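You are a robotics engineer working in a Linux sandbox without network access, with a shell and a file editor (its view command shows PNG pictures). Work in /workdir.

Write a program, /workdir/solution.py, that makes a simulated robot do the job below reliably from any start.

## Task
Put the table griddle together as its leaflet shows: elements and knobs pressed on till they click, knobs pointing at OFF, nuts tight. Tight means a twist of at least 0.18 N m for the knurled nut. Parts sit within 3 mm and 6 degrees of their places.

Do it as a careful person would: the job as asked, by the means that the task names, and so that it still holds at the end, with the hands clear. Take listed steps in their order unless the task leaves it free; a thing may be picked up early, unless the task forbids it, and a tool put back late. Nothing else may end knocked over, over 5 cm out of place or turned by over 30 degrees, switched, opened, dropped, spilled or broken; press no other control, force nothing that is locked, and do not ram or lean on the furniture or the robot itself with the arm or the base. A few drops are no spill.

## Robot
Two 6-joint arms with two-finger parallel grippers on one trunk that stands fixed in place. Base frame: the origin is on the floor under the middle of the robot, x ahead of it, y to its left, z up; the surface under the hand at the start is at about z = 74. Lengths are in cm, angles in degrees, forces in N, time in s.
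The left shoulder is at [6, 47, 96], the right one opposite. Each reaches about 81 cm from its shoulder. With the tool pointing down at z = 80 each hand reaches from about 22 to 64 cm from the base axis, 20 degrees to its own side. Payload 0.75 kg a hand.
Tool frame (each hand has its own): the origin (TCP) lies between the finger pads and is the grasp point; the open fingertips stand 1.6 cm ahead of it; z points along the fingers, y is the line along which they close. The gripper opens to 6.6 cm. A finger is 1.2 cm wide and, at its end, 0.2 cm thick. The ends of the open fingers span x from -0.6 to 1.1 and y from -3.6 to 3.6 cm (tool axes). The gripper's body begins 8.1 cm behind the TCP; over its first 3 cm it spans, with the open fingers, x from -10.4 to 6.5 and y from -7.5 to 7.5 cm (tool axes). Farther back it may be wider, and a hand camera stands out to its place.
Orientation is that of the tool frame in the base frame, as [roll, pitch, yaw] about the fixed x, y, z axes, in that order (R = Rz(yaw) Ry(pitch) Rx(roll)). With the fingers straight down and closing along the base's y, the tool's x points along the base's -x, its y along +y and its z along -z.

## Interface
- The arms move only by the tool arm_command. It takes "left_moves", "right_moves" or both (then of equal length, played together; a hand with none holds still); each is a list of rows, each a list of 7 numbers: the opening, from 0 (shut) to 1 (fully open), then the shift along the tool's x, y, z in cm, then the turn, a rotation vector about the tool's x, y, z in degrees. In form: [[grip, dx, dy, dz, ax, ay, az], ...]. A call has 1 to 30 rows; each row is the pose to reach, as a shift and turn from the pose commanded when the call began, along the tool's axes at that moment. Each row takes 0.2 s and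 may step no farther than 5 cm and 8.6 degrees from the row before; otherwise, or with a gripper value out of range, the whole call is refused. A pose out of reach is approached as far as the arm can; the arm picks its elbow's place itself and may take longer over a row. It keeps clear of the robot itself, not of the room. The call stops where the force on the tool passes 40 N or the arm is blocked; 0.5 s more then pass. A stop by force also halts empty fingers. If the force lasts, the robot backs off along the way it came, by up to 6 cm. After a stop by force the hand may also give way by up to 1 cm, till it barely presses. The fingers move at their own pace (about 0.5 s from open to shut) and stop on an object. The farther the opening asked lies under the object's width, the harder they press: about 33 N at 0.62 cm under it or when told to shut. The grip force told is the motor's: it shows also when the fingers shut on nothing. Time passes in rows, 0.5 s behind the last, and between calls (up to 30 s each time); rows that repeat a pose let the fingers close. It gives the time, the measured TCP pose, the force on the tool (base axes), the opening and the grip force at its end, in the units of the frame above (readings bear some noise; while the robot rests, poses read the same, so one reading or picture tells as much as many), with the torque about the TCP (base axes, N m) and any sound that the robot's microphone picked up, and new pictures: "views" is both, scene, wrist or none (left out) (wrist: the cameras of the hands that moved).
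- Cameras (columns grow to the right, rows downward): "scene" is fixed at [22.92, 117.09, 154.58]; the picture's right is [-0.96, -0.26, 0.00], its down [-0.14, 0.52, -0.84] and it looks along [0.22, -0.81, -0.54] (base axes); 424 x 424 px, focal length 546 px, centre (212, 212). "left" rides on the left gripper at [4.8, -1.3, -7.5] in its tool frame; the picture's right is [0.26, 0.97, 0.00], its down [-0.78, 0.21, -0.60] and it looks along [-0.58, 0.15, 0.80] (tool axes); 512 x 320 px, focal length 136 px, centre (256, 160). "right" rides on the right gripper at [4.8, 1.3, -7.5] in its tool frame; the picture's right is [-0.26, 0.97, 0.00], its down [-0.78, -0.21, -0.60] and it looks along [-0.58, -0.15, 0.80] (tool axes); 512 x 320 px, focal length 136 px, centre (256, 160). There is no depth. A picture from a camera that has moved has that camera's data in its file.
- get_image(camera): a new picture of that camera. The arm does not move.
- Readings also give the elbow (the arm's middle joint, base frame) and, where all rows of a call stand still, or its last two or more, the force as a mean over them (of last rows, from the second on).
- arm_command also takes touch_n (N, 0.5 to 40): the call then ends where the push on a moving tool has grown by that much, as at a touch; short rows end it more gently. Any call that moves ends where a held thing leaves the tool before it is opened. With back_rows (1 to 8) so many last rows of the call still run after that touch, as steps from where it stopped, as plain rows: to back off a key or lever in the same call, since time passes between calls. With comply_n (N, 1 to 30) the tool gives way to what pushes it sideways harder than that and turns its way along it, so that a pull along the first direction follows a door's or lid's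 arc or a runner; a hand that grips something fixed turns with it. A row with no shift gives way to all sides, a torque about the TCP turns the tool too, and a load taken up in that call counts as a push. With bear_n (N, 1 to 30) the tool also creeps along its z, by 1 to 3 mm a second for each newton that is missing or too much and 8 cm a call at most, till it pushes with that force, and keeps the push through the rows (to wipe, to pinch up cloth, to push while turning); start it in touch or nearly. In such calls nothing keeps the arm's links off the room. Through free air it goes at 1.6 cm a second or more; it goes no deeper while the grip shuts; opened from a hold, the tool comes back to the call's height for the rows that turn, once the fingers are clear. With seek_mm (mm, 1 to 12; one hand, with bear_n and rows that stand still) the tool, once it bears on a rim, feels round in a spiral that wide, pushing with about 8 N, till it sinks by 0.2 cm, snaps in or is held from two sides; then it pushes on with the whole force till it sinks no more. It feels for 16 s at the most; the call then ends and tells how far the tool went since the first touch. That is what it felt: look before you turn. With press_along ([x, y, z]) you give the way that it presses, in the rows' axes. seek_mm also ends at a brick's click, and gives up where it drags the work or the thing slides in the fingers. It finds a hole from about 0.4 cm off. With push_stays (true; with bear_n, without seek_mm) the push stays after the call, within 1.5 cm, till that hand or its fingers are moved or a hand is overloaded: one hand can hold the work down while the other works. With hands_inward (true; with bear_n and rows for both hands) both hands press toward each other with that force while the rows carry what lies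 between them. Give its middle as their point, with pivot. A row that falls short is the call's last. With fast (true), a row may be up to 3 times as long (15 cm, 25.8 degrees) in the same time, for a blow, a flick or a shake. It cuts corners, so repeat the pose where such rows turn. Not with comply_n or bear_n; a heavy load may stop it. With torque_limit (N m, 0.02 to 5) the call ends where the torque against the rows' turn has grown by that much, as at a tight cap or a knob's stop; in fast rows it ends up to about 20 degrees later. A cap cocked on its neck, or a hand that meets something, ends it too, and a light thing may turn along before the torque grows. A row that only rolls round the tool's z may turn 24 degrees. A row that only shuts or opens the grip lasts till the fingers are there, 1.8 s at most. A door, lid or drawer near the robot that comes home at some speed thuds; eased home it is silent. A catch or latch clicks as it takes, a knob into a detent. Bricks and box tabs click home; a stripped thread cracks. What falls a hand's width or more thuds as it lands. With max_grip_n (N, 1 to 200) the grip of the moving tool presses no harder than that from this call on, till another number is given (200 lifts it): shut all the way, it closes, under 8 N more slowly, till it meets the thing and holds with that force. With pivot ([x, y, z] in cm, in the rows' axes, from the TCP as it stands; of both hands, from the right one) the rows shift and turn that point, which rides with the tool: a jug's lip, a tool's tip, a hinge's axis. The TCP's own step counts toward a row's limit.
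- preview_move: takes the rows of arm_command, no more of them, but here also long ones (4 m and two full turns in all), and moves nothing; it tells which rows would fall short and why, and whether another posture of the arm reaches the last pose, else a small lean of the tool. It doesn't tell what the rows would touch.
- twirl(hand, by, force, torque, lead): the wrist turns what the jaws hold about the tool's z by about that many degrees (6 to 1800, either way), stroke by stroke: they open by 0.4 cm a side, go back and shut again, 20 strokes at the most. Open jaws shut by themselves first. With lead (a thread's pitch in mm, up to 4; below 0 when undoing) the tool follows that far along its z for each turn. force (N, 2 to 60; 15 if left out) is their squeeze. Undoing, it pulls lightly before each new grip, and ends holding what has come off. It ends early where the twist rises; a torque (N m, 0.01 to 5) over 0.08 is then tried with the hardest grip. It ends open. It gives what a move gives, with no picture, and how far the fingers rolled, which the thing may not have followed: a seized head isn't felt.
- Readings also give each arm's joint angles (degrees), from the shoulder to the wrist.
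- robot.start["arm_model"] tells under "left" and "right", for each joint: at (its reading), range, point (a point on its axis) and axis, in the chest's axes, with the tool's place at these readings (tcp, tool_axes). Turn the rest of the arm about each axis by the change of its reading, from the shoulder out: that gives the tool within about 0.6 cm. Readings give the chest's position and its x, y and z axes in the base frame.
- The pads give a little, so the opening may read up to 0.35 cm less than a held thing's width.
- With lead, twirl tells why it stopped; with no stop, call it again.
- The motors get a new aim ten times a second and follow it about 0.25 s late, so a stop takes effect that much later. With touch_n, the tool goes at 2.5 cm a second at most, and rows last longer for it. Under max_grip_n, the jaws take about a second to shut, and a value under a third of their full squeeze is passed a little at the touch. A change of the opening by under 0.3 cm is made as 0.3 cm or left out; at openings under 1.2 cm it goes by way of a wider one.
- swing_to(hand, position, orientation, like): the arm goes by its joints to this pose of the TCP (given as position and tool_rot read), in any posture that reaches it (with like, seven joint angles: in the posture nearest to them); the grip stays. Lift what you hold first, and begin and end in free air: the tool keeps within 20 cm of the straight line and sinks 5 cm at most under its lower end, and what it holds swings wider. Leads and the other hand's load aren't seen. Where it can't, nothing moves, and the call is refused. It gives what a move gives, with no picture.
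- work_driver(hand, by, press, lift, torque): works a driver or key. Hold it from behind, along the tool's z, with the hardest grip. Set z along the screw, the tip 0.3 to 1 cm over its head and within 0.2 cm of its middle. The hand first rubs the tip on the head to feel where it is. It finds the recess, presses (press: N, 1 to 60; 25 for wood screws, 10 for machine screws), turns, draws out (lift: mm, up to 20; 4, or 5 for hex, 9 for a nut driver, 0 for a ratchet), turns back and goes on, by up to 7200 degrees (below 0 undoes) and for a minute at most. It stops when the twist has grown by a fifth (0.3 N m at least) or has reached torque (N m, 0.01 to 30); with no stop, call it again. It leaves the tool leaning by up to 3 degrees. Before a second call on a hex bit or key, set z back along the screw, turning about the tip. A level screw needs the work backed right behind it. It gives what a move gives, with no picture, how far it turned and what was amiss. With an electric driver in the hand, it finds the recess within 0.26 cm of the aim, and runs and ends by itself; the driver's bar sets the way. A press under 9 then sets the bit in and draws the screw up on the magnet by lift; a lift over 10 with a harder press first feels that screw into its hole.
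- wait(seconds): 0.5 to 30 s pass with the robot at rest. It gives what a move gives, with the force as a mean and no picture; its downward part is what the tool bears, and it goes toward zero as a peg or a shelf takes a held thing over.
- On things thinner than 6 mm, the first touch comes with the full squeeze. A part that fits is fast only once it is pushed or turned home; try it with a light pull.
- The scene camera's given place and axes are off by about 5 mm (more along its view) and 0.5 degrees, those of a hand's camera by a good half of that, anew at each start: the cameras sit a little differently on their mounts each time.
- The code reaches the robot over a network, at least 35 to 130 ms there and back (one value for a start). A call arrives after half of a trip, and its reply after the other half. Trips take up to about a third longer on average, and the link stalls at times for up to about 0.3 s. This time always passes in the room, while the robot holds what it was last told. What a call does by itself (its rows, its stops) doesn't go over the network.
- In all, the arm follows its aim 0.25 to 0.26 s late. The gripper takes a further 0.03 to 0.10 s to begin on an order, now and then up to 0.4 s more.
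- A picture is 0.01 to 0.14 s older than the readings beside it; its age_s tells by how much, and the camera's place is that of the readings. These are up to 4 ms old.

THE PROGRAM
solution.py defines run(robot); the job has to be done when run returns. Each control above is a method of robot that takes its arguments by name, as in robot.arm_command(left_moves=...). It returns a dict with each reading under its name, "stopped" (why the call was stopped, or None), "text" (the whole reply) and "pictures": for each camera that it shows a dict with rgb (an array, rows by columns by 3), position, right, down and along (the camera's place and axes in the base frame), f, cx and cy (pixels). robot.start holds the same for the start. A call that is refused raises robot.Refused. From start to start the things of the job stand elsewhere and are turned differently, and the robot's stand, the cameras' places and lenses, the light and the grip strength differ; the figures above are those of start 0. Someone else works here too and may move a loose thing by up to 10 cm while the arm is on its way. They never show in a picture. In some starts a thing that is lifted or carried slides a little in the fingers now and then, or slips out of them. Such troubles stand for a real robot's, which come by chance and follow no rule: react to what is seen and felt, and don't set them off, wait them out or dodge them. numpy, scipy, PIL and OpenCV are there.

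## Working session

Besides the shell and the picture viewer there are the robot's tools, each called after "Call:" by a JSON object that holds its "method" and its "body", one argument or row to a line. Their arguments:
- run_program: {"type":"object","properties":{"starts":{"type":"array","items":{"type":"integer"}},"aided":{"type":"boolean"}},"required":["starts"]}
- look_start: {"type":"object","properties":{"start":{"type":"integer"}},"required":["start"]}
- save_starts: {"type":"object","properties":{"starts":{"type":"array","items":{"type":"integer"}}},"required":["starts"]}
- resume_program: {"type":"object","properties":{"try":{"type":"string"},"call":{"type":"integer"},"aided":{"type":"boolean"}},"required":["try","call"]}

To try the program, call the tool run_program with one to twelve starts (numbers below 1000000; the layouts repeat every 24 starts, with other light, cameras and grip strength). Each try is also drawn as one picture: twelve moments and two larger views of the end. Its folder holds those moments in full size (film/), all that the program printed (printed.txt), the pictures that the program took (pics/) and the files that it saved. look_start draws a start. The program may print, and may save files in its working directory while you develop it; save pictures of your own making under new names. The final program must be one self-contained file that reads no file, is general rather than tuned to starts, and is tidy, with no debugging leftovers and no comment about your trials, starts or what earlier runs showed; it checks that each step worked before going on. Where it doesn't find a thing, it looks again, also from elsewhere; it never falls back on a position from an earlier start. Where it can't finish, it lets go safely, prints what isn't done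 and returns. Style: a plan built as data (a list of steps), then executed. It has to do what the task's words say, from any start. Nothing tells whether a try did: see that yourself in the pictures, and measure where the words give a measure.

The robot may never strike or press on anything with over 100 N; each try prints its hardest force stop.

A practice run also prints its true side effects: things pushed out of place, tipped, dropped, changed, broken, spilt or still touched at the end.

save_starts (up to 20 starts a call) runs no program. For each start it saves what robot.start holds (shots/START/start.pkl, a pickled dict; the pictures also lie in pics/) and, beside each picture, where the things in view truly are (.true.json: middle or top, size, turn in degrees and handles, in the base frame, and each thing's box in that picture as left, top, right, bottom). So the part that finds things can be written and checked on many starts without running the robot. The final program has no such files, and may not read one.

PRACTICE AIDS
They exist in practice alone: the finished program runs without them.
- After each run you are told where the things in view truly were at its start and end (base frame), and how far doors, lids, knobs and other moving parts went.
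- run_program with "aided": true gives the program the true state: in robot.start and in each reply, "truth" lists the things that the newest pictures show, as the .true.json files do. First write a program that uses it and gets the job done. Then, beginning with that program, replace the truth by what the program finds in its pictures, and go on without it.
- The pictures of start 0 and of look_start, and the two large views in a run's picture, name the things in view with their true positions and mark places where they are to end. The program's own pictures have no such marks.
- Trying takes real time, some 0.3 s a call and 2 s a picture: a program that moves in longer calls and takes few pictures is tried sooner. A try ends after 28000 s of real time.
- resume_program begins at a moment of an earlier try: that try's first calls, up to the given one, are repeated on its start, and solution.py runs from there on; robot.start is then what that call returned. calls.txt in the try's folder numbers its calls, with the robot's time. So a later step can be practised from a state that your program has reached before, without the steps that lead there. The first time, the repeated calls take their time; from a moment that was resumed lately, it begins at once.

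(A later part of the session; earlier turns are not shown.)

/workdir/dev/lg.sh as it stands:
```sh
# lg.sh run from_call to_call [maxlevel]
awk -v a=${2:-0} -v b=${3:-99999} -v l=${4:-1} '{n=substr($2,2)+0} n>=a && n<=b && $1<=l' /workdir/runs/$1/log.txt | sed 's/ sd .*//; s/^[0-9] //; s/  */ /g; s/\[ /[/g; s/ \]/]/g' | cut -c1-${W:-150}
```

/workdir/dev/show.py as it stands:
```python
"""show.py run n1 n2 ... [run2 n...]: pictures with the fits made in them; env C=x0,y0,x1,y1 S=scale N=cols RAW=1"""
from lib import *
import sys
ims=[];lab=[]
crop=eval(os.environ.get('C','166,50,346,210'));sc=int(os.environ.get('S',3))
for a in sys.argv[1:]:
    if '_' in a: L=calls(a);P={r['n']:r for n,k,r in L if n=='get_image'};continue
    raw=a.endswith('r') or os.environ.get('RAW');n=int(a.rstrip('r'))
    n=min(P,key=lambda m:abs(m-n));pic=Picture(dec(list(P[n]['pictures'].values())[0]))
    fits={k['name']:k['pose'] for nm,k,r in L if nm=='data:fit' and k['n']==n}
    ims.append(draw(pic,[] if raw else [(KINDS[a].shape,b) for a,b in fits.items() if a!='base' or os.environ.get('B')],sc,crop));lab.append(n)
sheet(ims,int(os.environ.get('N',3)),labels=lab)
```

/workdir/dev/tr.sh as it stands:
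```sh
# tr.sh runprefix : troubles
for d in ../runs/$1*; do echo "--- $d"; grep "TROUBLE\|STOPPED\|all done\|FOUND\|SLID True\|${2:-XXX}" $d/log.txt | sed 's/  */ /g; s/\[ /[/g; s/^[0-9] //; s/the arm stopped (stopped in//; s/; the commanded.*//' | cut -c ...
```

Call:
{"method": "run_program", "body": {
  "starts": [137,138,139,140,141,142,143,144,145,146,147,148]
}}

```text
start 137: the program ran to its end; ended at 2203 s after 1162 calls; force stops 1, the hardest at 40 N; side effects: none; picture: runs/050_start137/film.png
truly, at the start (base frame, cm): griddle base middle [51.2, 9.3, 77.5], turned -86.0 degrees; long splash guard middle [42.3, -27.5, 77.7], turned 3.0 degrees; grease cup middle [34.2, -5.3, 75.4], turned -49.0 degrees; ceramic rest middle [68.6, -21.0, 74.6], turned -84.0 degrees; ribbed plate middle [34.3, 37.0, 75.3], turned -106.0 degrees; lock pin middle [26.9, -6.4, 75.5], turned 30.0 degrees; side handle middle [38.4, 48.8, 74.7], turned -93.0 degrees; short splash guard middle [34.7, -31.1, 77.7], turned 3.0 degrees; ceramic rest middle [60.6, -18.2, 74.6], turned 142.0 degrees; flat plate middle [49.9, 39.1, 75.3], turned -89.0 degrees; lock pin middle [34.4, 1.7, 75.5], turned 153.0 degrees; side handle middle [72.5, 39.1, 74.7], turned 179.0 degrees; short splash guard middle [50.1, -30.4, 77.7], turned 3.0 degrees; heating element middle [30.4, -18.1, 74.7], turned -93.0 degrees; knurled nut middle [61.9, 48.7, 74.6], turned 30.0 degrees; heating element middle [44.8, -16.7, 74.7], turned 72.0 degrees
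truly, at the end (base frame, cm): griddle base middle [52.6, 2.1, 77.5], turned -75.0 degrees; long splash guard middle [61.6, 4.4, 81.5], turned 105.0 degrees; grease cup middle [48.3, -9.4, 79.8], turned -75.0 degrees; ribbed plate middle [52.9, 8.7, 80.5], turned -75.0 degrees; lock pin middle [61.5, -2.1, 79.7], turned 33.0 degrees; side handle middle [50.4, 18.1, 79.1], turned -75.0 degrees; short splash guard middle [51.0, 15.4, 81.5], turned 15.0 degrees; flat plate middle [56.2, -3.5, 80.5], turned -75.0 degrees; short splash guard middle [58.0, -10.3, 81.5], turned 15.0 degrees; control knob middle [44.4, 3.7, 81.2], turned -75.0 degrees; control knob middle [45.9, -1.9, 81.2], turned -75.0 degrees; control knob middle [42.8, 9.3, 81.2], turned -74.0 degrees; bun base middle [31.5, -47.0, 75.2], turned 90.0 degrees; bun top middle [31.5, -38.6, 75.6], turned 90.0 degrees; bun base middle [39.8, -47.0, 75.2], turned 160.0 degrees; bun top middle [39.8, -38.6, 75.6], turned 140.0 degrees
Trying again: the ceramic rest did not go in
Trying again: the fingers missed the ribbed plate
Trying again: the arm stopped (stopped in row 4 (right hand): the force on the tool passed its limit at 40 N (the readings are from after the stop); the commanded pose is now the measured one)

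start 138: the program ran to its end; ended at 2411 s after 1221 calls; force stops 1, the hardest at 40 N; side effects: none; picture: runs/050_start138/film.png
truly, at the start (base frame, cm): griddle base middle [55.4, 1.0, 77.5], turned -91.0 degrees; long splash guard middle [45.4, -34.3, 77.7], turned 0.0 degrees; grease cup middle [39.4, 7.8, 75.4], turned -100.0 degrees; ceramic rest middle [68.1, -34.0, 74.6], turned -165.0 degrees; ribbed plate middle [39.4, 27.2, 75.3], turned -82.0 degrees; lock pin middle [28.8, 21.0, 75.5], turned -101.0 degrees; side handle middle [36.9, 38.4, 74.7], turned -83.0 degrees; short splash guard middle [37.7, -37.5, 77.7], turned 0.0 degrees; ceramic rest middle [67.0, -20.0, 74.6], turned -3.0 degrees; flat plate middle [54.8, 27.0, 75.3], turned -89.0 degrees; lock pin middle [37.6, -12.5, 75.5], turned 67.0 degrees; side handle middle [59.9, 38.4, 74.7], turned -89.0 degrees; short splash guard middle [53.1, -37.6, 77.7], turned 0.0 degrees; heating element middle [38.4, -23.0, 74.7], turned -83.0 degrees; knurled nut middle [69.6, 40.4, 74.6], turned -9.0 degrees; heating element middle [52.4, -24.2, 74.7], turned -77.0 degrees
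truly, at the end (base frame, cm): griddle base middle [56.0, -2.1, 77.5], turned -78.0 degrees; long splash guard middle [65.1, -0.3, 81.5], turned 102.0 degrees; grease cup middle [51.0, -13.3, 79.8], turned -78.0 degrees; ribbed plate middle [56.6, 4.4, 80.5], turned -78.0 degrees; lock pin middle [64.6, -6.9, 79.7], turned -33.0 degrees; side handle middle [54.8, 13.9, 79.1], turned -78.0 degrees; short splash guard middle [55.2, 11.3, 81.5], turned -168.0 degrees; flat plate middle [59.2, -7.9, 80.5], turned -78.0 degrees; lock pin middle [62.0, 5.5, 79.7], turned -52.0 degrees; short splash guard middle [60.6, -14.8, 81.5], turned 11.0 degrees; knurled nut middle [54.8, 14.0, 80.4], turned 65.0 degrees; control knob middle [47.8, 0.0, 81.2], turned -79.0 degrees; control knob middle [46.7, 5.7, 81.2], turned -78.0 degrees; control knob middle [49.0, -5.7, 81.2], turned -78.0 degrees; bun top middle [36.6, -48.6, 75.6], turned 90.0 degrees; bun base middle [36.6, -57.0, 75.2], turned 90.0 degrees
Trying again: the arm stopped (stopped in row 8 (left hand): the held thing left the tool; the commanded pose is now the measured one)
Trying again: the arm stopped (stopped in row 7 (right hand): the held thing left the tool; the commanded pose is now the measured one)
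Trying again: the arm stopped (stopped in row 4 (right hand): the force on the tool passed its limit at 40 N (the readings are from after the stop); the commanded pose is now the measured one)

start 139: the program ran to its end; ended at 1994 s after 1079 calls; force stops 0; side effects: none; picture: runs/050_start139/film.png
truly, at the start (base frame, cm): griddle base middle [57.1, 5.5, 77.5], turned -92.0 degrees; long splash guard middle [50.4, -30.3, 77.7], turned 2.0 degrees; grease cup middle [33.2, -9.9, 75.4], turned -91.0 degrees; ceramic rest middle [66.6, -18.1, 74.6], turned -20.0 degrees; ribbed plate middle [39.7, 31.8, 75.3], turned -92.0 degrees; lock pin middle [30.3, 30.2, 75.5], turned 56.0 degrees; side handle middle [36.7, 44.1, 74.7], turned -113.0 degrees; short splash guard middle [42.8, -33.7, 77.7], turned 2.0 degrees; ceramic rest middle [58.6, -22.8, 74.6], turned 129.0 degrees; flat plate middle [55.6, 33.1, 75.3], turned -96.0 degrees; lock pin middle [41.0, -4.5, 75.5], turned -17.0 degrees; side handle middle [50.6, 44.3, 74.7], turned -92.0 degrees; short splash guard middle [58.2, -33.3, 77.7], turned 2.0 degrees; heating element middle [37.3, -20.1, 74.7], turned -93.0 degrees; knurled nut middle [61.2, 45.4, 74.6], turned 83.0 degrees; heating element middle [49.3, -20.3, 74.7], turned -91.0 degrees
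truly, at the end (base frame, cm): griddle base middle [57.5, 3.0, 77.5], turned -81.0 degrees; long splash guard middle [66.7, 4.4, 81.5], turned 99.0 degrees; grease cup middle [52.0, -7.9, 79.8], turned -81.0 degrees; ribbed plate middle [58.5, 9.5, 80.5], turned -81.0 degrees; lock pin middle [64.0, 10.3, 79.7], turned -43.0 degrees; side handle middle [57.0, 19.1, 79.1], turned -80.0 degrees; short splash guard middle [57.4, 16.6, 81.5], turned -171.0 degrees; flat plate middle [60.5, -2.9, 80.5], turned -81.0 degrees; lock pin middle [65.9, -2.1, 79.7], turned 54.0 degrees; side handle middle [62.0, -12.6, 79.1], turned 99.0 degrees; short splash guard middle [61.6, -9.7, 81.5], turned 9.0 degrees; knurled nut middle [57.1, 19.1, 80.4], turned 28.0 degrees; knurled nut middle [62.1, -12.5, 80.4], turned -30.0 degrees; control knob middle [49.5, 5.5, 81.2], turned -80.0 degrees; control knob middle [50.4, -0.3, 81.2], turned -80.0 degrees; control knob middle [48.6, 11.2, 81.2], turned -81.0 degrees
Trying again: one end of the short guard rests on the rim

start 140: the program ran to its end; ended at 1873 s after 948 calls; force stops 0; side effects: none; picture: runs/050_start140/film.png
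truly, at the start (base frame, cm): griddle base middle [56.1, -6.2, 77.5], turned -99.0 degrees; long splash guard middle [53.3, -41.9, 77.7], turned -4.0 degrees; grease cup middle [34.8, -20.2, 75.4], turned -52.0 degrees; ceramic rest middle [59.6, -30.9, 74.6], turned -82.0 degrees; ribbed plate middle [38.8, 22.0, 75.3], turned -91.0 degrees; lock pin middle [30.8, -7.8, 75.5], turned 122.0 degrees; side handle middle [41.1, 33.8, 74.7], turned 58.0 degrees; short splash guard middle [45.4, -44.5, 77.7], turned -4.0 degrees; ceramic rest middle [66.7, -36.0, 74.6], turned -167.0 degrees; flat plate middle [55.2, 22.6, 75.3], turned -89.0 degrees; lock pin middle [32.3, 9.8, 75.5], turned -4.0 degrees; side handle middle [75.6, 29.2, 74.7], turned -97.0 degrees; short splash guard middle [60.8, -45.7, 77.7], turned -4.0 degrees; heating element middle [38.5, -31.4, 74.7], turned -89.0 degrees; knurled nut middle [55.9, 35.7, 74.6], turned 120.0 degrees; heating element middle [51.9, -31.2, 74.7], turned -90.0 degrees
truly, at the end (base frame, cm): griddle base middle [55.6, -6.1, 77.5], turned -92.0 degrees; long splash guard middle [64.9, -6.6, 81.5], turned 88.0 degrees; grease cup middle [48.1, -15.8, 79.8], turned 88.0 degrees; ribbed plate middle [57.8, 0.1, 80.5], turned -92.0 degrees; lock pin middle [63.3, -0.1, 79.7], turned 72.0 degrees; side handle middle [58.2, 9.8, 79.1], turned 89.0 degrees; short splash guard middle [58.1, 7.1, 81.5], turned 178.0 degrees; flat plate middle [57.3, -12.5, 80.5], turned -92.0 degrees; lock pin middle [62.8, -12.8, 79.7], turned 43.0 degrees; short splash guard middle [57.1, -19.5, 81.5], turned -2.0 degrees; knurled nut middle [58.3, 9.8, 80.4], turned 69.0 degrees; control knob middle [48.2, -2.2, 81.2], turned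 -92.0 degrees; control knob middle [48.0, -8.0, 81.2], turned -92.0 degrees; control knob middle [48.4, 3.6, 81.2], turned -92.0 degrees; bun top middle [36.5, -53.6, 75.6], turned 90.0 degrees; bun base middle [36.5, -62.0, 75.2], turned 90.0 degrees
Trying again: the knob is not seen where it should be

start 141: the program ran to its end; ended at 379 s after 224 calls; force stops 0; side effects: tg pin block was pushed out of place; picture: runs/050_start141/film.png
truly, at the start (base frame, cm): griddle base middle [54.3, 0.8, 77.5], turned -87.0 degrees; long splash guard middle [48.2, -37.4, 77.7], turned -3.0 degrees; grease cup middle [34.9, -16.5, 75.4], turned 110.0 degrees; ceramic rest middle [60.3, -27.3, 74.6], turned -102.0 degrees; ribbed plate middle [38.8, 27.0, 75.3], turned -91.0 degrees; lock pin middle [39.4, -0.8, 75.5], turned 91.0 degrees; side handle middle [34.7, 39.5, 74.7], turned -138.0 degrees; short splash guard middle [40.4, -40.3, 77.7], turned -3.0 degrees; ceramic rest middle [71.1, -39.1, 74.6], turned 150.0 degrees; flat plate middle [54.8, 27.0, 75.3], turned -89.0 degrees; lock pin middle [39.8, 7.6, 75.5], turned 178.0 degrees; side handle middle [48.6, 38.8, 74.7], turned -82.0 degrees; short splash guard middle [55.7, -41.0, 77.7], turned -3.0 degrees; heating element middle [38.4, -28.0, 74.7], turned 173.0 degrees; knurled nut middle [63.6, 41.0, 74.6], turned -72.0 degrees; heating element middle [50.6, -27.4, 74.7], turned -91.0 degrees
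truly, at the end (base frame, cm): griddle base middle [54.3, 0.8, 77.5], turned -87.0 degrees; long splash guard middle [48.2, -37.4, 77.7], turned -3.0 degrees; grease cup middle [40.3, -19.1, 75.4], turned 109.0 degrees; ceramic rest middle [60.3, -27.3, 74.6], turned -102.0 degrees; ribbed plate middle [38.8, 27.0, 75.3], turned -91.0 degrees; lock pin middle [57.7, -22.4, 75.5], turned -22.0 degrees; side handle middle [34.7, 39.5, 74.7], turned -138.0 degrees; short splash guard middle [40.4, -40.3, 77.7], turned -3.0 degrees; ceramic rest middle [71.1, -39.1, 74.6], turned 150.0 degrees; flat plate middle [54.8, 27.0, 75.3], turned -89.0 degrees; lock pin middle [38.3, 17.4, 75.5], turned 158.0 degrees; side handle middle [48.6, 38.8, 74.7], turned -82.0 degrees; short splash guard middle [55.7, -41.0, 77.7], turned -3.0 degrees; heating element middle [38.4, -28.0, 74.7], turned 173.0 degrees; knurled nut middle [63.6, 41.0, 74.6], turned -72.0 degrees; heating element middle [50.6, -27.4, 74.7], turned -91.0 degrees
Trying again: the grease cup is not seen where it should be
Stopped, because the grease cup can't be moved out of the base's way. Not done: draw the base within reach; fit a ceramic rest; fit a ceramic rest; fit a heating element; draw the base within reach; fit a heating element; draw the base within reach; fit a ribbed plate; fit a flat plate; fit a lock pin; fit a lock pin; fit a side handle; fit a side handle; fit a knurled nut; fit a knurled nut; fit a short guard; fit a short guard; fit a long guard; fit a grease cup; fit a knob; fit a knob; fit a knob; push the base back; put the pin block back

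start 142: the program ran to its end; ended at 1837 s after 958 calls; force stops 0; side effects: none; picture: runs/050_start142/film.png
truly, at the start (base frame, cm): griddle base middle [52.1, 0.6, 77.5], turned -96.0 degrees; long splash guard middle [42.0, -37.8, 77.7], turned -1.0 degrees; grease cup middle [33.9, -14.3, 75.4], turned 158.0 degrees; ceramic rest middle [71.4, -22.0, 74.6], turned 102.0 degrees; ribbed plate middle [33.4, 28.2, 75.3], turned -88.0 degrees; lock pin middle [35.8, 4.4, 75.5], turned -140.0 degrees; side handle middle [31.4, 39.7, 74.7], turned -97.0 degrees; short splash guard middle [34.3, -40.9, 77.7], turned -1.0 degrees; ceramic rest middle [60.6, -26.7, 74.6], turned -86.0 degrees; flat plate middle [50.0, 28.0, 75.3], turned -96.0 degrees; lock pin middle [26.3, -18.1, 75.5], turned -13.0 degrees; side handle middle [46.1, 38.5, 74.7], turned -90.0 degrees; short splash guard middle [49.7, -41.1, 77.7], turned -1.0 degrees; heating element middle [32.3, -29.1, 74.7], turned -97.0 degrees; knurled nut middle [55.0, 39.7, 74.6], turned 159.0 degrees; heating element middle [51.0, -28.1, 74.7], turned -103.0 degrees
truly, at the end (base frame, cm): griddle base middle [52.2, -0.6, 77.5], turned -85.0 degrees; long splash guard middle [61.1, 0.2, 81.5], turned 95.0 degrees; grease cup middle [46.0, -11.1, 79.8], turned 95.0 degrees; ribbed plate middle [53.6, 5.9, 80.5], turned -85.0 degrees; lock pin middle [59.1, 6.3, 79.7], turned 176.0 degrees; side handle middle [52.7, 15.6, 79.1], turned -85.0 degrees; short splash guard middle [52.9, 12.9, 81.5], turned -175.0 degrees; flat plate middle [54.8, -6.7, 80.5], turned -85.0 degrees; lock pin middle [60.2, -6.2, 79.7], turned 20.0 degrees; short splash guard middle [55.4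, -13.7, 81.5], turned 5.0 degrees; knurled nut middle [52.8, 15.6, 80.4], turned 78.0 degrees; control knob middle [44.3, 2.4, 81.2], turned -85.0 degrees; control knob middle [43.8, 8.2, 81.2], turned -84.0 degrees; control knob middle [44.9, -3.3, 81.2], turned -84.0 degrees; bun top middle [31.5, -48.6, 75.6], turned 90.0 degrees; bun top middle [39.8, -48.6, 75.6], turned 140.0 degrees

start 143: the program ran to its end; ended at 1767 s after 955 calls; force stops 0; side effects: none; picture: runs/050_start143/film.png
truly, at the start (base frame, cm): griddle base middle [53.4, -1.3, 77.5], turned -90.0 degrees; long splash guard middle [45.5, -36.5, 77.7], turned 6.0 degrees; grease cup middle [38.5, -4.3, 75.4], turned -20.0 degrees; ceramic rest middle [70.2, -28.6, 74.6], turned 103.0 degrees; ribbed plate middle [32.4, 27.4, 75.3], turned -91.0 degrees; lock pin middle [40.4, -9.8, 75.5], turned 163.0 degrees; side handle middle [32.3, 40.0, 74.7], turned -95.0 degrees; short splash guard middle [38.2, -40.5, 77.7], turned 6.0 degrees; ceramic rest middle [52.9, -24.6, 74.6], turned -152.0 degrees; flat plate middle [48.7, 26.0, 75.3], turned -106.0 degrees; lock pin middle [35.8, 2.2, 75.5], turned 156.0 degrees; side handle middle [64.0, 37.7, 74.7], turned -69.0 degrees; short splash guard middle [53.5, -38.9, 77.7], turned 6.0 degrees; heating element middle [30.2, -25.9, 74.7], turned 4.0 degrees; knurled nut middle [54.1, 39.0, 74.6], turned -121.0 degrees; heating element middle [42.7, -25.9, 74.7], turned -95.0 degrees
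truly, at the end (base frame, cm): griddle base middle [52.7, -1.3, 77.5], turned -87.0 degrees; long splash guard middle [61.9, -0.8, 81.5], turned 93.0 degrees; grease cup middle [46.1, -11.6, 79.8], turned -87.0 degrees; ribbed plate middle [54.3, 5.1, 80.5], turned -87.0 degrees; lock pin middle [60.5, -7.2, 79.7], turned -106.0 degrees; side handle middle [53.9, 14.8, 79.1], turned -86.0 degrees; short splash guard middle [54.0, 12.3, 81.5], turned -177.0 degrees; flat plate middle [55.0, -7.5, 80.5], turned -87.0 degrees; lock pin middle [59.8, 5.4, 79.7], turned 120.0 degrees; short splash guard middle [55.4, -14.5, 81.5], turned 3.0 degrees; knurled nut middle [53.9, 14.8, 80.4], turned 177.0 degrees; control knob middle [45.0, 2.0, 81.2], turned -86.0 degrees; control knob middle [44.7, 7.8, 81.2], turned -87.0 degrees; control knob middle [45.3, -3.8, 81.2], turned -87.0 degrees; bun top middle [31.5, -48.6, 75.6], turned 90.0 degrees; bun base middle [31.5, -57.0, 75.2], turned 90.0 degrees
Trying again: one end of the short guard rests on the rim

start 144: the program ran to its end; ended at 1944 s after 991 calls; force stops 0; side effects: none; picture: runs/050_start144/film.png
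truly, at the start (base frame, cm): griddle base middle [54.6, 4.5, 77.5], turned -93.0 degrees; long splash guard middle [44.6, -33.0, 77.7], turned 0.0 degrees; grease cup middle [34.1, -10.6, 75.4], turned -49.0 degrees; ceramic rest middle [60.4, -23.4, 74.6], turned -99.0 degrees; ribbed plate middle [40.1, 30.3, 75.3], turned -90.0 degrees; lock pin middle [30.9, -19.2, 75.5], turned -19.0 degrees; side handle middle [36.7, 42.8, 74.7], turned 61.0 degrees; short splash guard middle [36.9, -36.2, 77.7], turned 0.0 degrees; ceramic rest middle [67.7, -20.9, 74.6], turned 11.0 degrees; flat plate middle [54.3, 34.0, 75.3], turned -88.0 degrees; lock pin middle [39.9, 2.9, 75.5], turned -13.0 degrees; side handle middle [78.0, 41.7, 74.7], turned 113.0 degrees; short splash guard middle [52.3, -36.2, 77.7], turned 0.0 degrees; heating element middle [39.1, -22.0, 74.7], turned -90.0 degrees; knurled nut middle [64.1, 40.1, 74.6], turned -107.0 degrees; heating element middle [51.3, -24.0, 74.7], turned -97.0 degrees
truly, at the end (base frame, cm): griddle base middle [55.4, -1.3, 77.5], turned -82.0 degrees; long splash guard middle [64.6, -0.1, 81.5], turned 98.0 degrees; grease cup middle [49.7, -12.1, 79.8], turned -82.0 degrees; ribbed plate middle [56.5, 5.2, 80.5], turned -82.0 degrees; lock pin middle [61.9, 5.9, 79.7], turned 161.0 degrees; side handle middle [55.2, 14.8, 79.1], turned 98.0 degrees; short splash guard middle [55.5, 12.2, 81.5], turned -172.0 degrees; flat plate middle [58.2, -7.3, 80.5], turned -82.0 degrees; lock pin middle [63.7, -6.6, 79.7], turned -10.0 degrees; short splash guard middle [59.2, -14.2, 81.5], turned 8.0 degrees; knurled nut middle [55.2, 14.9, 80.4], turned 111.0 degrees; control knob middle [47.4, 1.4, 81.2], turned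 -83.0 degrees; control knob middle [46.6, 7.1, 81.2], turned -83.0 degrees; control knob middle [48.2, -4.4, 81.2], turned -81.0 degrees; bun top middle [36.5, -43.6, 75.6], turned 90.0 degrees; bun base middle [36.5, -52.0, 75.2], turned 90.0 degrees

start 145: the program ran to its end; ended at 1818 s after 978 calls; force stops 0; side effects: none; picture: runs/050_start145/film.png
truly, at the start (base frame, cm): griddle base middle [54.1, 1.5, 77.5], turned 92.0 degrees; long splash guard middle [46.4, -37.5, 77.7], turned 0.0 degrees; grease cup middle [39.4, -8.8, 75.4], turned 108.0 degrees; ceramic rest middle [69.2, -37.9, 74.6], turned -3.0 degrees; ribbed plate middle [33.0, 26.5, 75.3], turned -94.0 degrees; lock pin middle [30.8, -18.2, 75.5], turned 145.0 degrees; side handle middle [34.2, 37.8, 74.7], turned 84.0 degrees; short splash guard middle [38.7, -40.6, 77.7], turned 0.0 degrees; ceramic rest middle [63.3, -28.2, 74.6], turned -63.0 degrees; flat plate middle [47.9, 27.7, 75.3], turned -90.0 degrees; lock pin middle [28.3, 16.5, 75.5], turned 101.0 degrees; side handle middle [47.2, 40.6, 74.7], turned -84.0 degrees; short splash guard middle [54.1, -40.7, 77.7], turned 0.0 degrees; heating element middle [31.6, -27.1, 74.7], turned -84.0 degrees; knurled nut middle [55.6, 37.9, 74.6], turned -85.0 degrees; heating element middle [50.4, -27.8, 74.7], turned -55.0 degrees
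truly, at the end (base frame, cm): griddle base middle [52.6, 1.3, 77.5], turned 104.0 degrees; long splash guard middle [44.7, -0.7, 82.3], turned 104.0 degrees; grease cup middle [56.9, 12.6, 79.8], turned 104.0 degrees; ribbed plate middle [52.2, -5.3, 80.5], turned 104.0 degrees; side handle middle [46.7, 16.3, 79.1], turned 105.0 degrees; short splash guard middle [47.5, 13.6, 81.5], turned 14.0 degrees; flat plate middle [49.1, 6.9, 80.5], turned 104.0 degrees; side handle middle [54.5, -14.8, 79.1], turned 104.0 degrees; short splash guard middle [53.7, -12.1, 81.5], turned 14.0 degrees; knurled nut middle [54.5, -14.8, 80.4], turned -104.0 degrees; control knob middle [60.8, -0.5, 81.2], turned 104.0 degrees; control knob middle [62.2, -6.1, 81.2], turned 104.0 degrees; control knob middle [59.4, 5.1, 81.2], turned 104.0 degrees; bun top middle [31.5, -48.6, 75.6], turned 90.0 degrees; bun top middle [39.8, -48.6, 75.6], turned 140.0 degrees; bun base middle [31.5, -57.0, 75.2], turned 90.0 degrees
Trying again: the arm stopped (stopped in row 7 (right hand): the held thing left the tool; the commanded pose is now the measured one)

start 146: the program ran to its end; ended at 1940 s after 1006 calls; force stops 0; side effects: none; picture: runs/050_start146/film.png
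truly, at the start (base frame, cm): griddle base middle [53.0, -0.5, 77.5], turned -86.0 degrees; long splash guard middle [44.0, -37.9, 77.7], turned 1.0 degrees; grease cup middle [30.2, -17.5, 75.4], turned 128.0 degrees; ceramic rest middle [62.5, -24.4, 74.6], turned 140.0 degrees; ribbed plate middle [33.5, 25.6, 75.3], turned -84.0 degrees; lock pin middle [37.6, -22.6, 75.5], turned 143.0 degrees; side handle middle [32.1, 39.6, 74.7], turned -122.0 degrees; short splash guard middle [36.4, -41.3, 77.7], turned 1.0 degrees; ceramic rest middle [75.0, -30.2, 74.6], turned 141.0 degrees; flat plate middle [50.6, 27.8, 75.3], turned -86.0 degrees; lock pin middle [37.1, 7.8, 75.5], turned 47.0 degrees; side handle middle [46.5, 37.6, 74.7], turned -91.0 degrees; short splash guard middle [51.8, -41.0, 77.7], turned 1.0 degrees; heating element middle [29.9, -27.4, 74.7], turned 0.0 degrees; heating element middle [47.3, -29.2, 74.7], turned -98.0 degrees; knurled nut middle [62.8, 36.3, 74.6], turned -148.0 degrees
truly, at the end (base frame, cm): griddle base middle [52.5, -0.8, 77.5], turned -76.0 degrees; long splash guard middle [61.5, 1.3, 81.5], turned 104.0 degrees; ribbed plate middle [53.0, 5.8, 80.5], turned -76.0 degrees; lock pin middle [61.3, -5.2, 79.7], turned 149.0 degrees; side handle middle [50.7, 15.2, 79.1], turned -76.0 degrees; short splash guard middle [51.3, 12.6, 81.5], turned -166.0 degrees; flat plate middle [55.9, -6.4, 80.5], turned -76.0 degrees; lock pin middle [58.3, 7.0, 79.7], turned 23.0 degrees; side handle middle [58.2, -15.9, 79.1], turned -77.0 degrees; short splash guard middle [57.6, -13.3, 81.5], turned 13.0 degrees; knurled nut middle [50.8, 15.3, 80.4], turned 5.0 degrees; knurled nut middle [58.3, -15.8, 80.4], turned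 12.0 degrees; control knob middle [44.3, 1.1, 81.2], turned -77.0 degrees; control knob middle [45.7, -4.6, 81.2], turned -77.0 degrees; control knob middle [43.0, 6.7, 81.2], turned -77.0 degrees; bun top middle [31.5, -48.6, 75.6], turned 90.0 degrees
Trying again: the lock pin is not seen where it should be

start 147: the program ran to its end; ended at 1844 s after 1000 calls; force stops 0; side effects: none; picture: runs/050_start147/film.png
truly, at the start (base frame, cm): griddle base middle [54.8, -11.6, 77.5], turned 90.0 degrees; long splash guard middle [40.1, -45.5, 77.7], turned -4.0 degrees; grease cup middle [34.0, -26.7, 75.4], turned -61.0 degrees; ceramic rest middle [64.4, -32.4, 74.6], turned 17.0 degrees; ribbed plate middle [37.8, 16.2, 75.3], turned -167.0 degrees; lock pin middle [36.3, 0.7, 75.5], turned -153.0 degrees; side handle middle [36.4, 28.3, 74.7], turned -94.0 degrees; short splash guard middle [32.2, -48.0, 77.7], turned -4.0 degrees; ceramic rest middle [72.0, -41.3, 74.6], turned 85.0 degrees; flat plate middle [53.8, 15.9, 75.3], turned 180.0 degrees; lock pin middle [27.1, -1.4, 75.5], turned -99.0 degrees; side handle middle [48.4, 29.0, 74.7], turned 78.0 degrees; short splash guard middle [47.6, -49.2, 77.7], turned -4.0 degrees; heating element middle [32.7, -36.4, 74.7], turned -90.0 degrees; heating element middle [45.5, -36.4, 74.7], turned -90.0 degrees; knurled nut middle [57.2, 30.2, 74.6], turned 156.0 degrees
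truly, at the end (base frame, cm): griddle base middle [53.9, -11.4, 77.5], turned 93.0 degrees; long splash guard middle [45.0, -11.9, 81.5], turned 93.0 degrees; grease cup middle [60.3, -1.1, 79.8], turned -87.0 degrees; ribbed plate middle [52.1, -17.8, 80.5], turned 93.0 degrees; side handle middle [51.0, 4.4, 79.1], turned -87.0 degrees; short splash guard middle [51.1, 1.7, 81.5], turned 3.0 degrees; flat plate middle [51.4, -5.2, 80.5], turned 93.0 degrees; side handle middle [52.7, -27.6, 79.1], turned -87.0 degrees; short splash guard middle [52.5, -24.7, 81.5], turned 3.0 degrees; knurled nut middle [52.7, -27.5, 80.4], turned -82.0 degrees; knurled nut middle [51.0, 4.5, 80.4], turned 55.0 degrees; control knob middle [61.7, -14.7, 81.2], turned 93.0 degrees; control knob middle [62.0, -20.5, 81.2], turned 93.0 degrees; control knob middle [61.3, -8.9, 81.2], turned 93.0 degrees; bun top middle [31.6, -58.6, 75.6], turned 90.0 degrees; guard rack middle [39.9, -47.0, 75.1], turned -94.0 degrees
Trying again: the grease cup is not seen where it should be

start 148: the program ran to its end; ended at 2336 s after 1235 calls; force stops 1, the hardest at 42 N; side effects: none; picture: runs/050_start148/film.png
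truly, at the start (base frame, cm): griddle base middle [51.2, 10.8, 77.5], turned -92.0 degrees; long splash guard middle [42.8, -27.4, 77.7], turned 2.0 degrees; grease cup middle [28.5, -7.8, 75.4], turned 161.0 degrees; ceramic rest middle [66.3, -23.8, 74.6], turned 3.0 degrees; ribbed plate middle [33.8, 37.5, 75.3], turned -85.0 degrees; lock pin middle [36.6, -9.3, 75.5], turned -134.0 degrees; side handle middle [31.4, 49.1, 74.7], turned -89.0 degrees; short splash guard middle [35.3, -30.9, 77.7], turned 2.0 degrees; ceramic rest middle [61.1, -17.6, 74.6], turned -120.0 degrees; flat plate middle [51.1, 37.0, 75.3], turned -95.0 degrees; lock pin middle [31.1, 12.1, 75.5], turned -84.0 degrees; side handle middle [43.2, 49.7, 74.7], turned -90.0 degrees; short splash guard middle [50.6, -30.3, 77.7], turned 2.0 degrees; heating element middle [32.8, -18.5, 74.7], turned -99.0 degrees; knurled nut middle [61.4, 47.4, 74.6], turned 16.0 degrees; heating element middle [50.6, -17.4, 74.7], turned -80.0 degrees
truly, at the end (base frame, cm): griddle base middle [53.4, 0.6, 77.5], turned -80.0 degrees; long splash guard middle [62.5, 2.1, 81.5], turned 100.0 degrees; grease cup middle [48.0, -10.4, 79.8], turned 100.0 degrees; ribbed plate middle [54.2, 7.1, 80.5], turned -80.0 degrees; lock pin middle [61.8, -4.4, 79.7], turned -179.0 degrees; flat plate middle [56.4, -5.3, 80.5], turned -80.0 degrees; control knob middle [45.3, 2.9, 81.2], turned -79.0 degrees; control knob middle [44.3, 8.7, 81.2], turned -81.0 degrees; control knob middle [46.3, -2.8, 81.2], turned -79.0 degrees; bun base middle [31.6, -47.0, 75.2], turned 90.0 degrees; bun top middle [31.6, -38.6, 75.6], turned 90.0 degrees; bun base middle [39.9, -47.0, 75.2], turned 160.0 degrees; bun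 top middle [39.9, -38.6, 75.6], turned 140.0 degrees; dip pot middle [32.0, -62.8, 75.5], turned 90.0 degrees; bun tray middle [44.0, -42.8, 74.4], turned -90.0 degrees; bun base middle [48.2, -47.0, 75.2], turned -130.0 degrees
Trying again: the arm stopped (stopped in row 7 (left hand): the held thing left the tool; the commanded pose is now the measured one)
Trying again: the arm stopped (stopped in row 8 (left hand): the held thing left the tool; the commanded pose is now the measured one)
Trying again: one end of the short guard rests on the rim
```

```bash
cd /workdir/dev; W=150 sh lg.sh 050_start141 74 230 1 | grep -v "gripped\|landed\|examine" | cut -c1-130; echo; grep "== step" ../runs/050_start145/log.txt | sed -n 18,20p; grep -A45 "pick long guard" ../runs/050_start145/log.txt | grep -v "approach\|measure base" | sed 's/ sd .*//; s/  */ /g' | cut -c1-150 | head -26;  W=130 sh tr.sh 050_start145
```

```text
[74 101s] calibrate 14 [7, 7] 1.32 [0.35 -0.2 0.52 -0.84 1.83 -0.19] [-1.08 0.15 -0.51 2.63 3.25 -2.38] [53.47 0.84] -86.66
[74 101s] calibrate 14 [7, 7] 1.28 [0.34 -0.21 0.54 -0.86 1.85 -0.2] [-1.08 0.13 -0.49 2.65 3.28 -2.38] [53.44 0.84] -86.66
[74 101s] corner [26.8 44.4] 0.0 leaflet [42.4 -46.4] -3.0
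[74 101s] ribbing [np.float32(12.602947), np.float32(0.15912771)]
[74 101s] calibrate 33 [18, 15] 1.01 [0.33 -0.19 0.42 -0.74 1.98 -0.33] [-1.05 0.19 -0.57 2.59 3.28 -2.37] [53.45 0.86] -86.61
[74 101s] == step 1 cpu 30.3
[74 101s] work pose [39. -4.5] -85.0 27.57 23.37 21.02 39.66
[74 101s] clear [('grease cup', 7.7)]
[74 101s] pick grease cup right [34.02 -16.45 74.] lean 12.0 skew None opening 6.5 [51.44 26.47 114.41 -14.99 26.45 43.42]
[77 138s] TROUBLE the grease cup is not seen where it should be
[87 158s] FOUND grease cup [39.44 -19.05 74.07] 0.06 
[87 158s] clear [('pin block', 8.9)]
[87 158s] pick pin block right [34.68 -6.62 74.] lean 18.0 skew None opening 4.06 [51.03 36.92 97.06 18.07 30.87 -53.43]
[96 183s] set down pin block [65. -30.8 74.] -29.47
[111 203s] clear [('knob', 7.9)]
[111 203s] pick knob left [33.32 2.91 74.] lean 0.0 skew None opening 2.2 [-58.81 47.52 72.77 0.74 57.51 73.2]
[120 221s] set down knob [57.8 38.8 74.] 29.06
[135 242s] clear [('knob', 5.7)]
[135 242s] pick knob left [35.73 12.83 74.] lean 0.0 skew None opening 2.2 [-48.99 36.89 94.11 0.74 46.8 -94.3]
[143 256s] set down knob [31.4 16. 74.] -71.19
[155 270s] clear [('knob', 8.6)]
[155 270s] pick knob left [27.6 11.43 74.] lean 12.0 skew None opening 2.2 [-57.93 38.62 91.6 -1.67 59.41 -8.52]
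[163 283s] set down knob [63.8 35.2 74.] -160.02
[179 305s] clear [('lock pin', 6.4)]
[179 305s] pick lock pin right [38.61 -0.71 74.] lean 6.0 skew None opening 2.86 [54.46 53.09 60.06 2.29 59.9 -46.27]
[188 324s] set down lock pin [56.6 -22.4 74.] -110.27
[201 342s] clear [('lock pin', 5.9)]
[201 342s] pick lock pin left [39.16 7.66 74.] lean 0.0 skew None opening 2.86 [-50.07 46.11 73.7 0.74 57.99 -29.41]
[210 360s] set down lock pin [37.4 17.2 74.] -23.13
[223 375s] clear [('grease cup', inf)]
[223 375s] STOPPED the grease cup can't be moved out of the base's way

0 [734 1383s] == step 18 cpu 85.8
0 [784 1481s] == step 19 cpu 92.15
0 [807 1526s] == step 20 cpu 93.89
0 [734 1383s] pick long guard right [ 45.8 -37.35 74.6 ] lean 0.0 skew None opening 1.57 [ 13.72 25.79 105.12 -0.11 46.6 15.65]
2 [736 1388s] measure long guard q 0.7 share 0.5 surprise 0.91 [ 0.06 -0.36 0.13 0.06 -0.01 -0.07]
2 [738 1391s] measure long guard q 0.65 share 0.5 surprise 0.32 [ 0.01 -0. 0.01 0.12 -0.04 0.04]
1 [740 1394s] gripped 0.23 of 0.27 [ 0.08 -0.17 -0.06 0.22 0.15 0.01]
1 [741 1396s] SAID arm_command stopped in row 7 (right hand): the held thing left the tool; the commanded pose is now the measured one []
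0 [741 1396s] TROUBLE the arm stopped (stopped in row 7 (right hand): the held thing left the tool; the commanded pose is now the measured one)
2 [750 1409s] candidates rack [(0.61, 45.2, -39.3), (0.4, 42.0, -47.1)]
1 [756 1420s] examine [(0.66, 45.1, -39.2, 77.1, 1), (0.6, 44.9, -39.3, 77.3, 4)]
0 [756 1420s] FOUND rack [ 45.08 -39.17 73.93] 0.53 
2 [758 1428s] measure rack q 0.6 share 0.6 surprise 0.5 [ 0.24 -0.05 -0.08 -0.12 0.01 0.09]
1 [758 1428s] choose 0.06 [(0.3, 'right')]
0 [758 1428s] pick long guard right [ 45.16 -37.83 74.6 ] lean 12.0 skew None opening 1.57 [11.97 31.37 95.8 2.67 62.11 12.52]
2 [760 1432s] measure long guard q 0.73 share 0.54 surprise 1.5 [ 0.5 -0.03 0.23 0.23 -0.03 0.07]
2 [762 1434s] measure long guard q 0.67 share 0.51 surprise 1.15 [ 0.03 -0. 0.1 0.23 -0.08 0.01]
1 [765 1440s] gripped 0.23 of 0.27 [-0.04 -0.2 0.02 0.17 -0.03 0.27]
2 [767 1442s] measure long guard q 0.9 share 0.25 surprise 0.66 [-0.06 0.02 0.01 0.03 0.68 -0.06]
2 [769 1449s] measure long guard q 0.82 share 0.25 surprise 0.54 [ 0.04 0. -0. -0.06 -0.45 0. ]
1 [771 1458s] weave 0 [-0.93 -0.04 0.98] [-3.9 -7.5 5.6]
1 [772 1462s] slid 0 [-0.07 0.24 1.15] [ 3.5 13.5 -2.3]
1 [773 1465s] slot 0 [-0.42 -0. 0.22] [-3.1 -2.5 8.2]
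1 [775 1470s] slot end [-0.43 0.05 0.2 ] [-2.2 -3.4 13.8]
0 [780 1475s] CHECK long guard seated 0.39 astray 0.44 share 0.52 [ 0.32 -0.04 1.01] [-3.31 6.58 -0.53] False
0 [782 1478s] CHECK long guard seated 0.62 astray 0.63 share 0.68 [-0.13 0.07 0.37] [-1.46 -2.19 0.01] True
0 [784 1481s] CHECK ENDS long guard right 0.77 0.68 [-0.08 -0.03 -0.02 -1.91 0.02 -0. ]
0 [784 1481s] == step 19 cpu 92.15
1 [784 1481s] choose 0.14 [(0.7, 'left')]
--- ../runs/050_start145
[417 722s] SLID True 0.65 0.71 1.4 [0.12 0.03 -0.22 -0.14 0.17 0.03] knocked
[741 1396s] TROUBLE  row 7 (right hand): the held thing left the tool
[756 1420s] FOUND rack [45.08 -39.17 73.93] 0.53 
[977 1813s] == all done, cpu 101.84
```

```bash
cd /workdir/dev; sed -n 1,22p src/i_planner.py; sed -n 32,77p src/i_planner.py; sed -n 104,200p src/i_planner.py
```

```text
# --------------------------------------------------------------------------------------
# Choosing arms, grips and places. Costs are infinite where something can't be done.
# --------------------------------------------------------------------------------------

SKEWS = (0, -14, 14, -28, 28, -42, 42, -55, 55)
HOP_COST, SLIDE_COST = 5.0, 5.0


@dataclass
class Choice:
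    """A way to take a thing: straight to its goal, or first to a spot on the way."""
    cost: float = np.inf
    arm: Arm = None
    grip: Grip = None
    spot: np.ndarray = None


def reach_costs(arm, tools):
    farther = tools.copy()
    farther[..., :3, 3] += 0.4 * unit((tools[..., :3, 3] - SHOULDERS[arm.hand]) * LEVEL)
    joints = arm.joints_at(farther)
    margin = np.minimum(joint_margin(joints), arm.margin(raised(tools, 5)))
def crowding(relief, tools, opening, give):
    """How much the fingers are hemmed in. Give is how deep they may seem to reach into something."""
    inside, near, close = (relief.depth(tools, finger_points(opening), margin) for margin in (-0.25, 0.25, 1.0))
    blocked = (inside > give) | (relief.depth(tools, BODY_POINTS, 1.0) > -0.5)
    return np.where(blocked, np.inf, 4 * np.clip(near, 0, 2) + np.clip(close, 0, 2))


def grip_costs(arm, poses, grips, relief=None, seated=False):
    """What each grip costs with the thing at each pose. At a seat, the fingers hardly open."""
    tools = np.asarray(poses)[:, None] @ np.array([grip.pose for grip in grips])
    costs = reach_costs(arm, tools)
    openings = np.array([grip.width + 0.2 if seated else grip.opening for grip in grips])
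    for opening in set(openings) if relief else ():
        chosen = np.isfinite(costs) & (openings == opening)
        costs[chosen] += crowding(relief, tools[chosen], opening, 0.3 * seated) * (0.15 if seated else 1.0)
    return costs


class Goal:
    """Where a thing is to go, and what each arm's grips cost there."""

    def __init__(self, arms, kind, pose, relief, yaws=None):
        self.relief, self.options = relief, {}
        grips = [grip for grip in kind.grips() if kind.fixing != "screw" or grip.pose[2, 2] < -0.999]
        self.poses = np.array([raised(pose, kind.drop(grips[0].pose)) @ turn(z=yaw) for yaw in yaws or kind.yaws()])
        upright = len(grips)
        if kind.fixing != "screw":
            grips += [grip for posture in range(len(kind.toppled)) for grip in kind.grips(posture=posture + 1)]
        for arm in arms:
            costs = grip_costs(arm, self.poses, grips, relief, True).min(axis=0)
            costs += [grip.cost + 6 * (k >= upright) for k, grip in enumerate(grips)]
            best = [k for rank, k in enumerate(np.argsort(costs))
                    if np.isfinite(costs[k]) and (rank < 40 or k >= upright)]
            if best:
                self.options[arm] = [grips[k] for k in best], costs[best]

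    def from_poses(self, poses, relief):
        """The best choice for taking the thing here from each of some poses."""
        choices = [Choice()] * len(poses)
        for arm, (grips, there) in self.options.items():
            for k, costs in enumerate(grip_costs(arm, poses, grips, relief) + there):
                if costs.min() < choices[k].cost:
                    choices[k] = Choice(costs.min(), arm, grips[costs.argmin()])
        return choices


def easiest_grips(arms, world, thing, poses):
    """What the easiest of all grips costs with a thing at each of some poses."""
    grips, relief = thing.kind.grips(SKEWS, thing.lie) + cramped_grips(thing), world.surroundings(thing)
    costs = np.array([grip_costs(arm, poses, grips, relief) for arm in arms]) + [grip.cost for grip in grips]
    return costs.min(axis=(0, 2))


def choose_hop(arms, world, thing, goal, ghosts=()):
    """The best way to set a thing down where it is easier to take on. Ghosts keep places free."""
    present = world.surroundings(thing)
    future = Relief([other for other in world.things if other is not thing] + list(ghosts))
    grips, best = thing.kind.grips(SKEWS, thing.lie) + cramped_grips(thing), Choice()
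    places = np.concatenate([free_spots(world, thing, future, thing.kind.postures()[k]) for k in {0, thing.lie}])
    for arm in arms if grips else ():
        here = grip_costs(arm, [thing.pose], grips, present)[0] + [grip.cost for grip in grips]
        usable = [k for k in np.argsort(here) if here[k] < here.min() + 8]
        usable = usable[:10] + usable[10::len(usable) // 40 + 1]
        spots = places
        for relief in (None, future) if usable and len(spots) else ():
            onward = np.array([choice.cost for choice in goal.from_poses(spots, relief)])
            apart = np.linalg.norm(spots[:, :2, 3] - goal.poses[0, :2, 3], axis=1)
            way = np.linalg.norm(spots[:, :2, 3] - thing.pose[:2, 3], axis=1)
            onward = np.minimum(onward, 30 + 0.3 * apart) + 0.015 * (way + apart)
            costs = grip_costs(arm, spots, [grips[k].square() for k in usable], relief)
            costs += here[usable] + onward[:, None]
            spot, grip = np.unravel_index(costs.argmin(), costs.shape)
            if relief and costs.min() + HOP_COST < best.cost:
                best = Choice(costs.min() + HOP_COST, arm, grips[usable[grip]], spots[spot])
            spots = spots[np.argsort(costs.min(axis=1))[:60]]
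    return best


def slide_path(start, end, step=2.5):
    """Poses of the base on its way over the table; its ends move by a step at most."""
    swing, way = wrap(yaw_of(end) - yaw_of(start)), (end - start)[:2, 3]
    count = int((norm(way) + abs(swing) * RAD * 14) / step) + 1
    return [flat_pose(*(start[:2, 3] + part * way), start[2, 3], yaw_of(start) + part * swing)
            for part in np.linspace(0, 1, count + 1)[1:]]


def in_the_way(world, end):
    """The things that the base would hit, or leave no room to grip, on its way to a pose."""
    backs = np.array([inverse(pose) for pose in slide_path(world.base.pose, end, 4)])
    body = np.array([(14.1, 9.85, 0), (17.55, 4.75, MIDDLE)])
    found = []
    for thing in world.things[1:]:
        if thing.seat is not None or norm((thing.pose - end)[:2, 3]) > 42:
            continue
        checks = [(carry(backs @ thing.pose, thing.kind.shape.samples[::4, :3]), 1.2)]
        for x, y, _, yaw, width, _ in thing.kind.bites[:1] if thing.home is None else ():
            fingers = np.outer((-0.5, 0.5), (0, width if thing.kind.period else 0, 0))
            checks.append((carry(backs[-1] @ thing.pose @ flat_pose(x, y, 0, yaw), fingers), 2.9))
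        if any(((np.abs(points[..., :1]) < body[:, 0] + margin)
                & (np.abs(points[..., 1:2] - body[:, 2]) < body[:, 1] + margin)).any() for points, margin in checks):
            found.append(thing)
    return found


@cache
def stands(facing):
    """A grid of poses for the base, near the robot."""
    return np.array([flat_pose(x, y, TABLE, 90 * facing + yaw) for x in np.arange(33, 52, 1.2)
                     for y in np.arange(-12, 9, 1.5) for yaw in range(-30, 31, 5)])


@dataclass(eq=False)
class Seat:
    """Where a part belongs, in the base's frame."""
    name: str
    pose: np.ndarray

    @cache
    def grips(self):
        """The easy grips for which there is room at the seat."""
        kind, base = KINDS[self.name], Thing("base", shift(50, 0, TABLE))
        grips = [grip for grip in kind.grips() if grip.cost < (0.01 if kind.fixing == "screw" else 3.5)]
        tools = np.array([raised(base.pose @ self.pose @ grip.pose, kind.drop(grip.pose)) for grip in grips])
        room = np.isfinite(crowding(Relief([base]), tools, grips[0].width + 0.2, 0.3))
        return list(itertools.compress(grips, room))[::1 if kind.period else 3]

    def reach(self, arm, poses):
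        """What it costs an arm to get here, with the base at each of some poses."""
        return (grip_costs(arm, poses @ self.pose, self.grips()) + [grip.cost for grip in self.grips()]).min(axis=1)

    @cache
    def reach_at_stands(self, arm, facing):
        return self.reach(arm, stands(facing))

    def costs(self, arms, world, facing):
        """What it costs to bring a part here with the base where it is, and at each of the stands."""
        by_arm = []
        for arm in arms:
            away = min(norm((thing.pose[:3, 3] - SHOULDERS[arm.hand])[:2]) for thing in world.loose(self.name))
            by_arm.append(np.r_[self.reach(arm, world.base.pose[None]), self.reach_at_stands(arm, facing)]
                          + (away > 68) * KINDS[self.name].bulk * HOP_COST)
        return np.minimum(np.min(by_arm, axis=0), 200)
```

```bash
cd /workdir/dev; B=1 C=56,0,456,300 S=1 N=3 python show.py 050_start141 87r 050_start145 780 782 784 784r 960r; ls ../runs/050_start145/ ../runs/050_start145/film; W=120 sh lg.sh 050_start145 784 980 1 | grep -v "choose\|gripped\|press\|peck"
```

```text
../runs/050_start145/:
calls.pkl
calls.txt
film
film.png
log.txt
pics
printed.txt
solution.py
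state_1.pkl
state_10.pkl
state_11.pkl
state_12.pkl
state_13.pkl
state_14.pkl
state_15.pkl
state_16.pkl
state_17.pkl
state_18.pkl
state_19.pkl
state_2.pkl
state_20.pkl
state_21.pkl
state_22.pkl
state_23.pkl
state_24.pkl
state_3.pkl
state_4.pkl
state_5.pkl
state_6.pkl
state_7.pkl
state_8.pkl
state_9.pkl

../runs/050_start145/film:
00_0s.png
01_46s.png
02_84s.png
03_172s.png
04_281s.png
05_402s.png
06_619s.png
07_805s.png
08_995s.png
09_1269s.png
10_1485s.png
11_1818s.png
[784 1481s] CHECK ENDS long guard right 0.77 0.68 [-0.08 -0.03 -0.02 -1.91 0.02 -0.]
[784 1481s] == step 19 cpu 92.15
[784 1481s] pick grease cup left [59.12 25.42 74.] lean 6.0 skew None opening 6.5 [-24.57 56.5 53.92 8.29 65.04 -71.68]
[802 1521s] sink 3 [0.23 0.07 -0.18 0.34 -0.09 0.4] drop 0 [1.8 -1.4 10.6]
[807 1526s] CHECK grease cup seated 0.72 astray 0.76 share 0.75 [0.05 0.21 -0.13] [1.61 -0.34 -0.11] True
[807 1526s] == step 20 cpu 93.89
[807 1526s] pick knob right [57.84 -29.63 74.] lean 18.0 skew None opening 2.2 [13.64 45.42 78.63 19.24 43.45 -61.]
[823 1556s] SAID arm_command ['heard: snap']
[828 1562s] CHECK knob seated 0.72 astray 0.73 share 1.0 [0. -0.08 -0.06] [0.47 0.02 0.19] True
[828 1562s] == step 21 cpu 95.39
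[828 1562s] pick knob left [57.88 32.73 74.] lean 18.0 skew None opening 4.43 [-15.87 40.98 88.06 1.34 30.92 -2.38]
[845 1598s] SAID arm_command ['heard: snap']
[850 1602s] CHECK knob seated 0.84 astray 0.84 share 1.0 [-0.07 0.01 -0.02] [-0.27 -0.46 0.08] True
[850 1602s] == step 22 cpu 96.9
[850 1602s] pick knob left [60.31 38.99 74.] lean 36.0 skew None opening 4.43 [-4.83 38.86 99.94 -56.11 11.1 68.83]
[867 1635s] SAID arm_command ['heard: snap']
[872 1640s] CHECK knob seated 0.85 astray 0.85 share 0.99 [-0.08 -0. 0.04] [-0.47 0.52 1.21] True
[872 1640s] == step 23 cpu 98.78
[900 1691s] base moved [34.54 -6.09 74.11] 95.71
[957 1783s] base moved [51.87 1.18 74.08] 103.66
[957 1783s] == step 24 cpu 100.8
[957 1783s] pick pin block right [39.99 -28.4 74.] lean 0.0 skew None opening 4.06 [28.53 28.23 112.23 -0.11 37.05 114.7
[965 1796s] set down pin block [29.78 -6.71 74.] 0.12
[972 1808s] landed [0.18 -0.12 0.15]
[977 1813s] == all done, cpu 101.84
```

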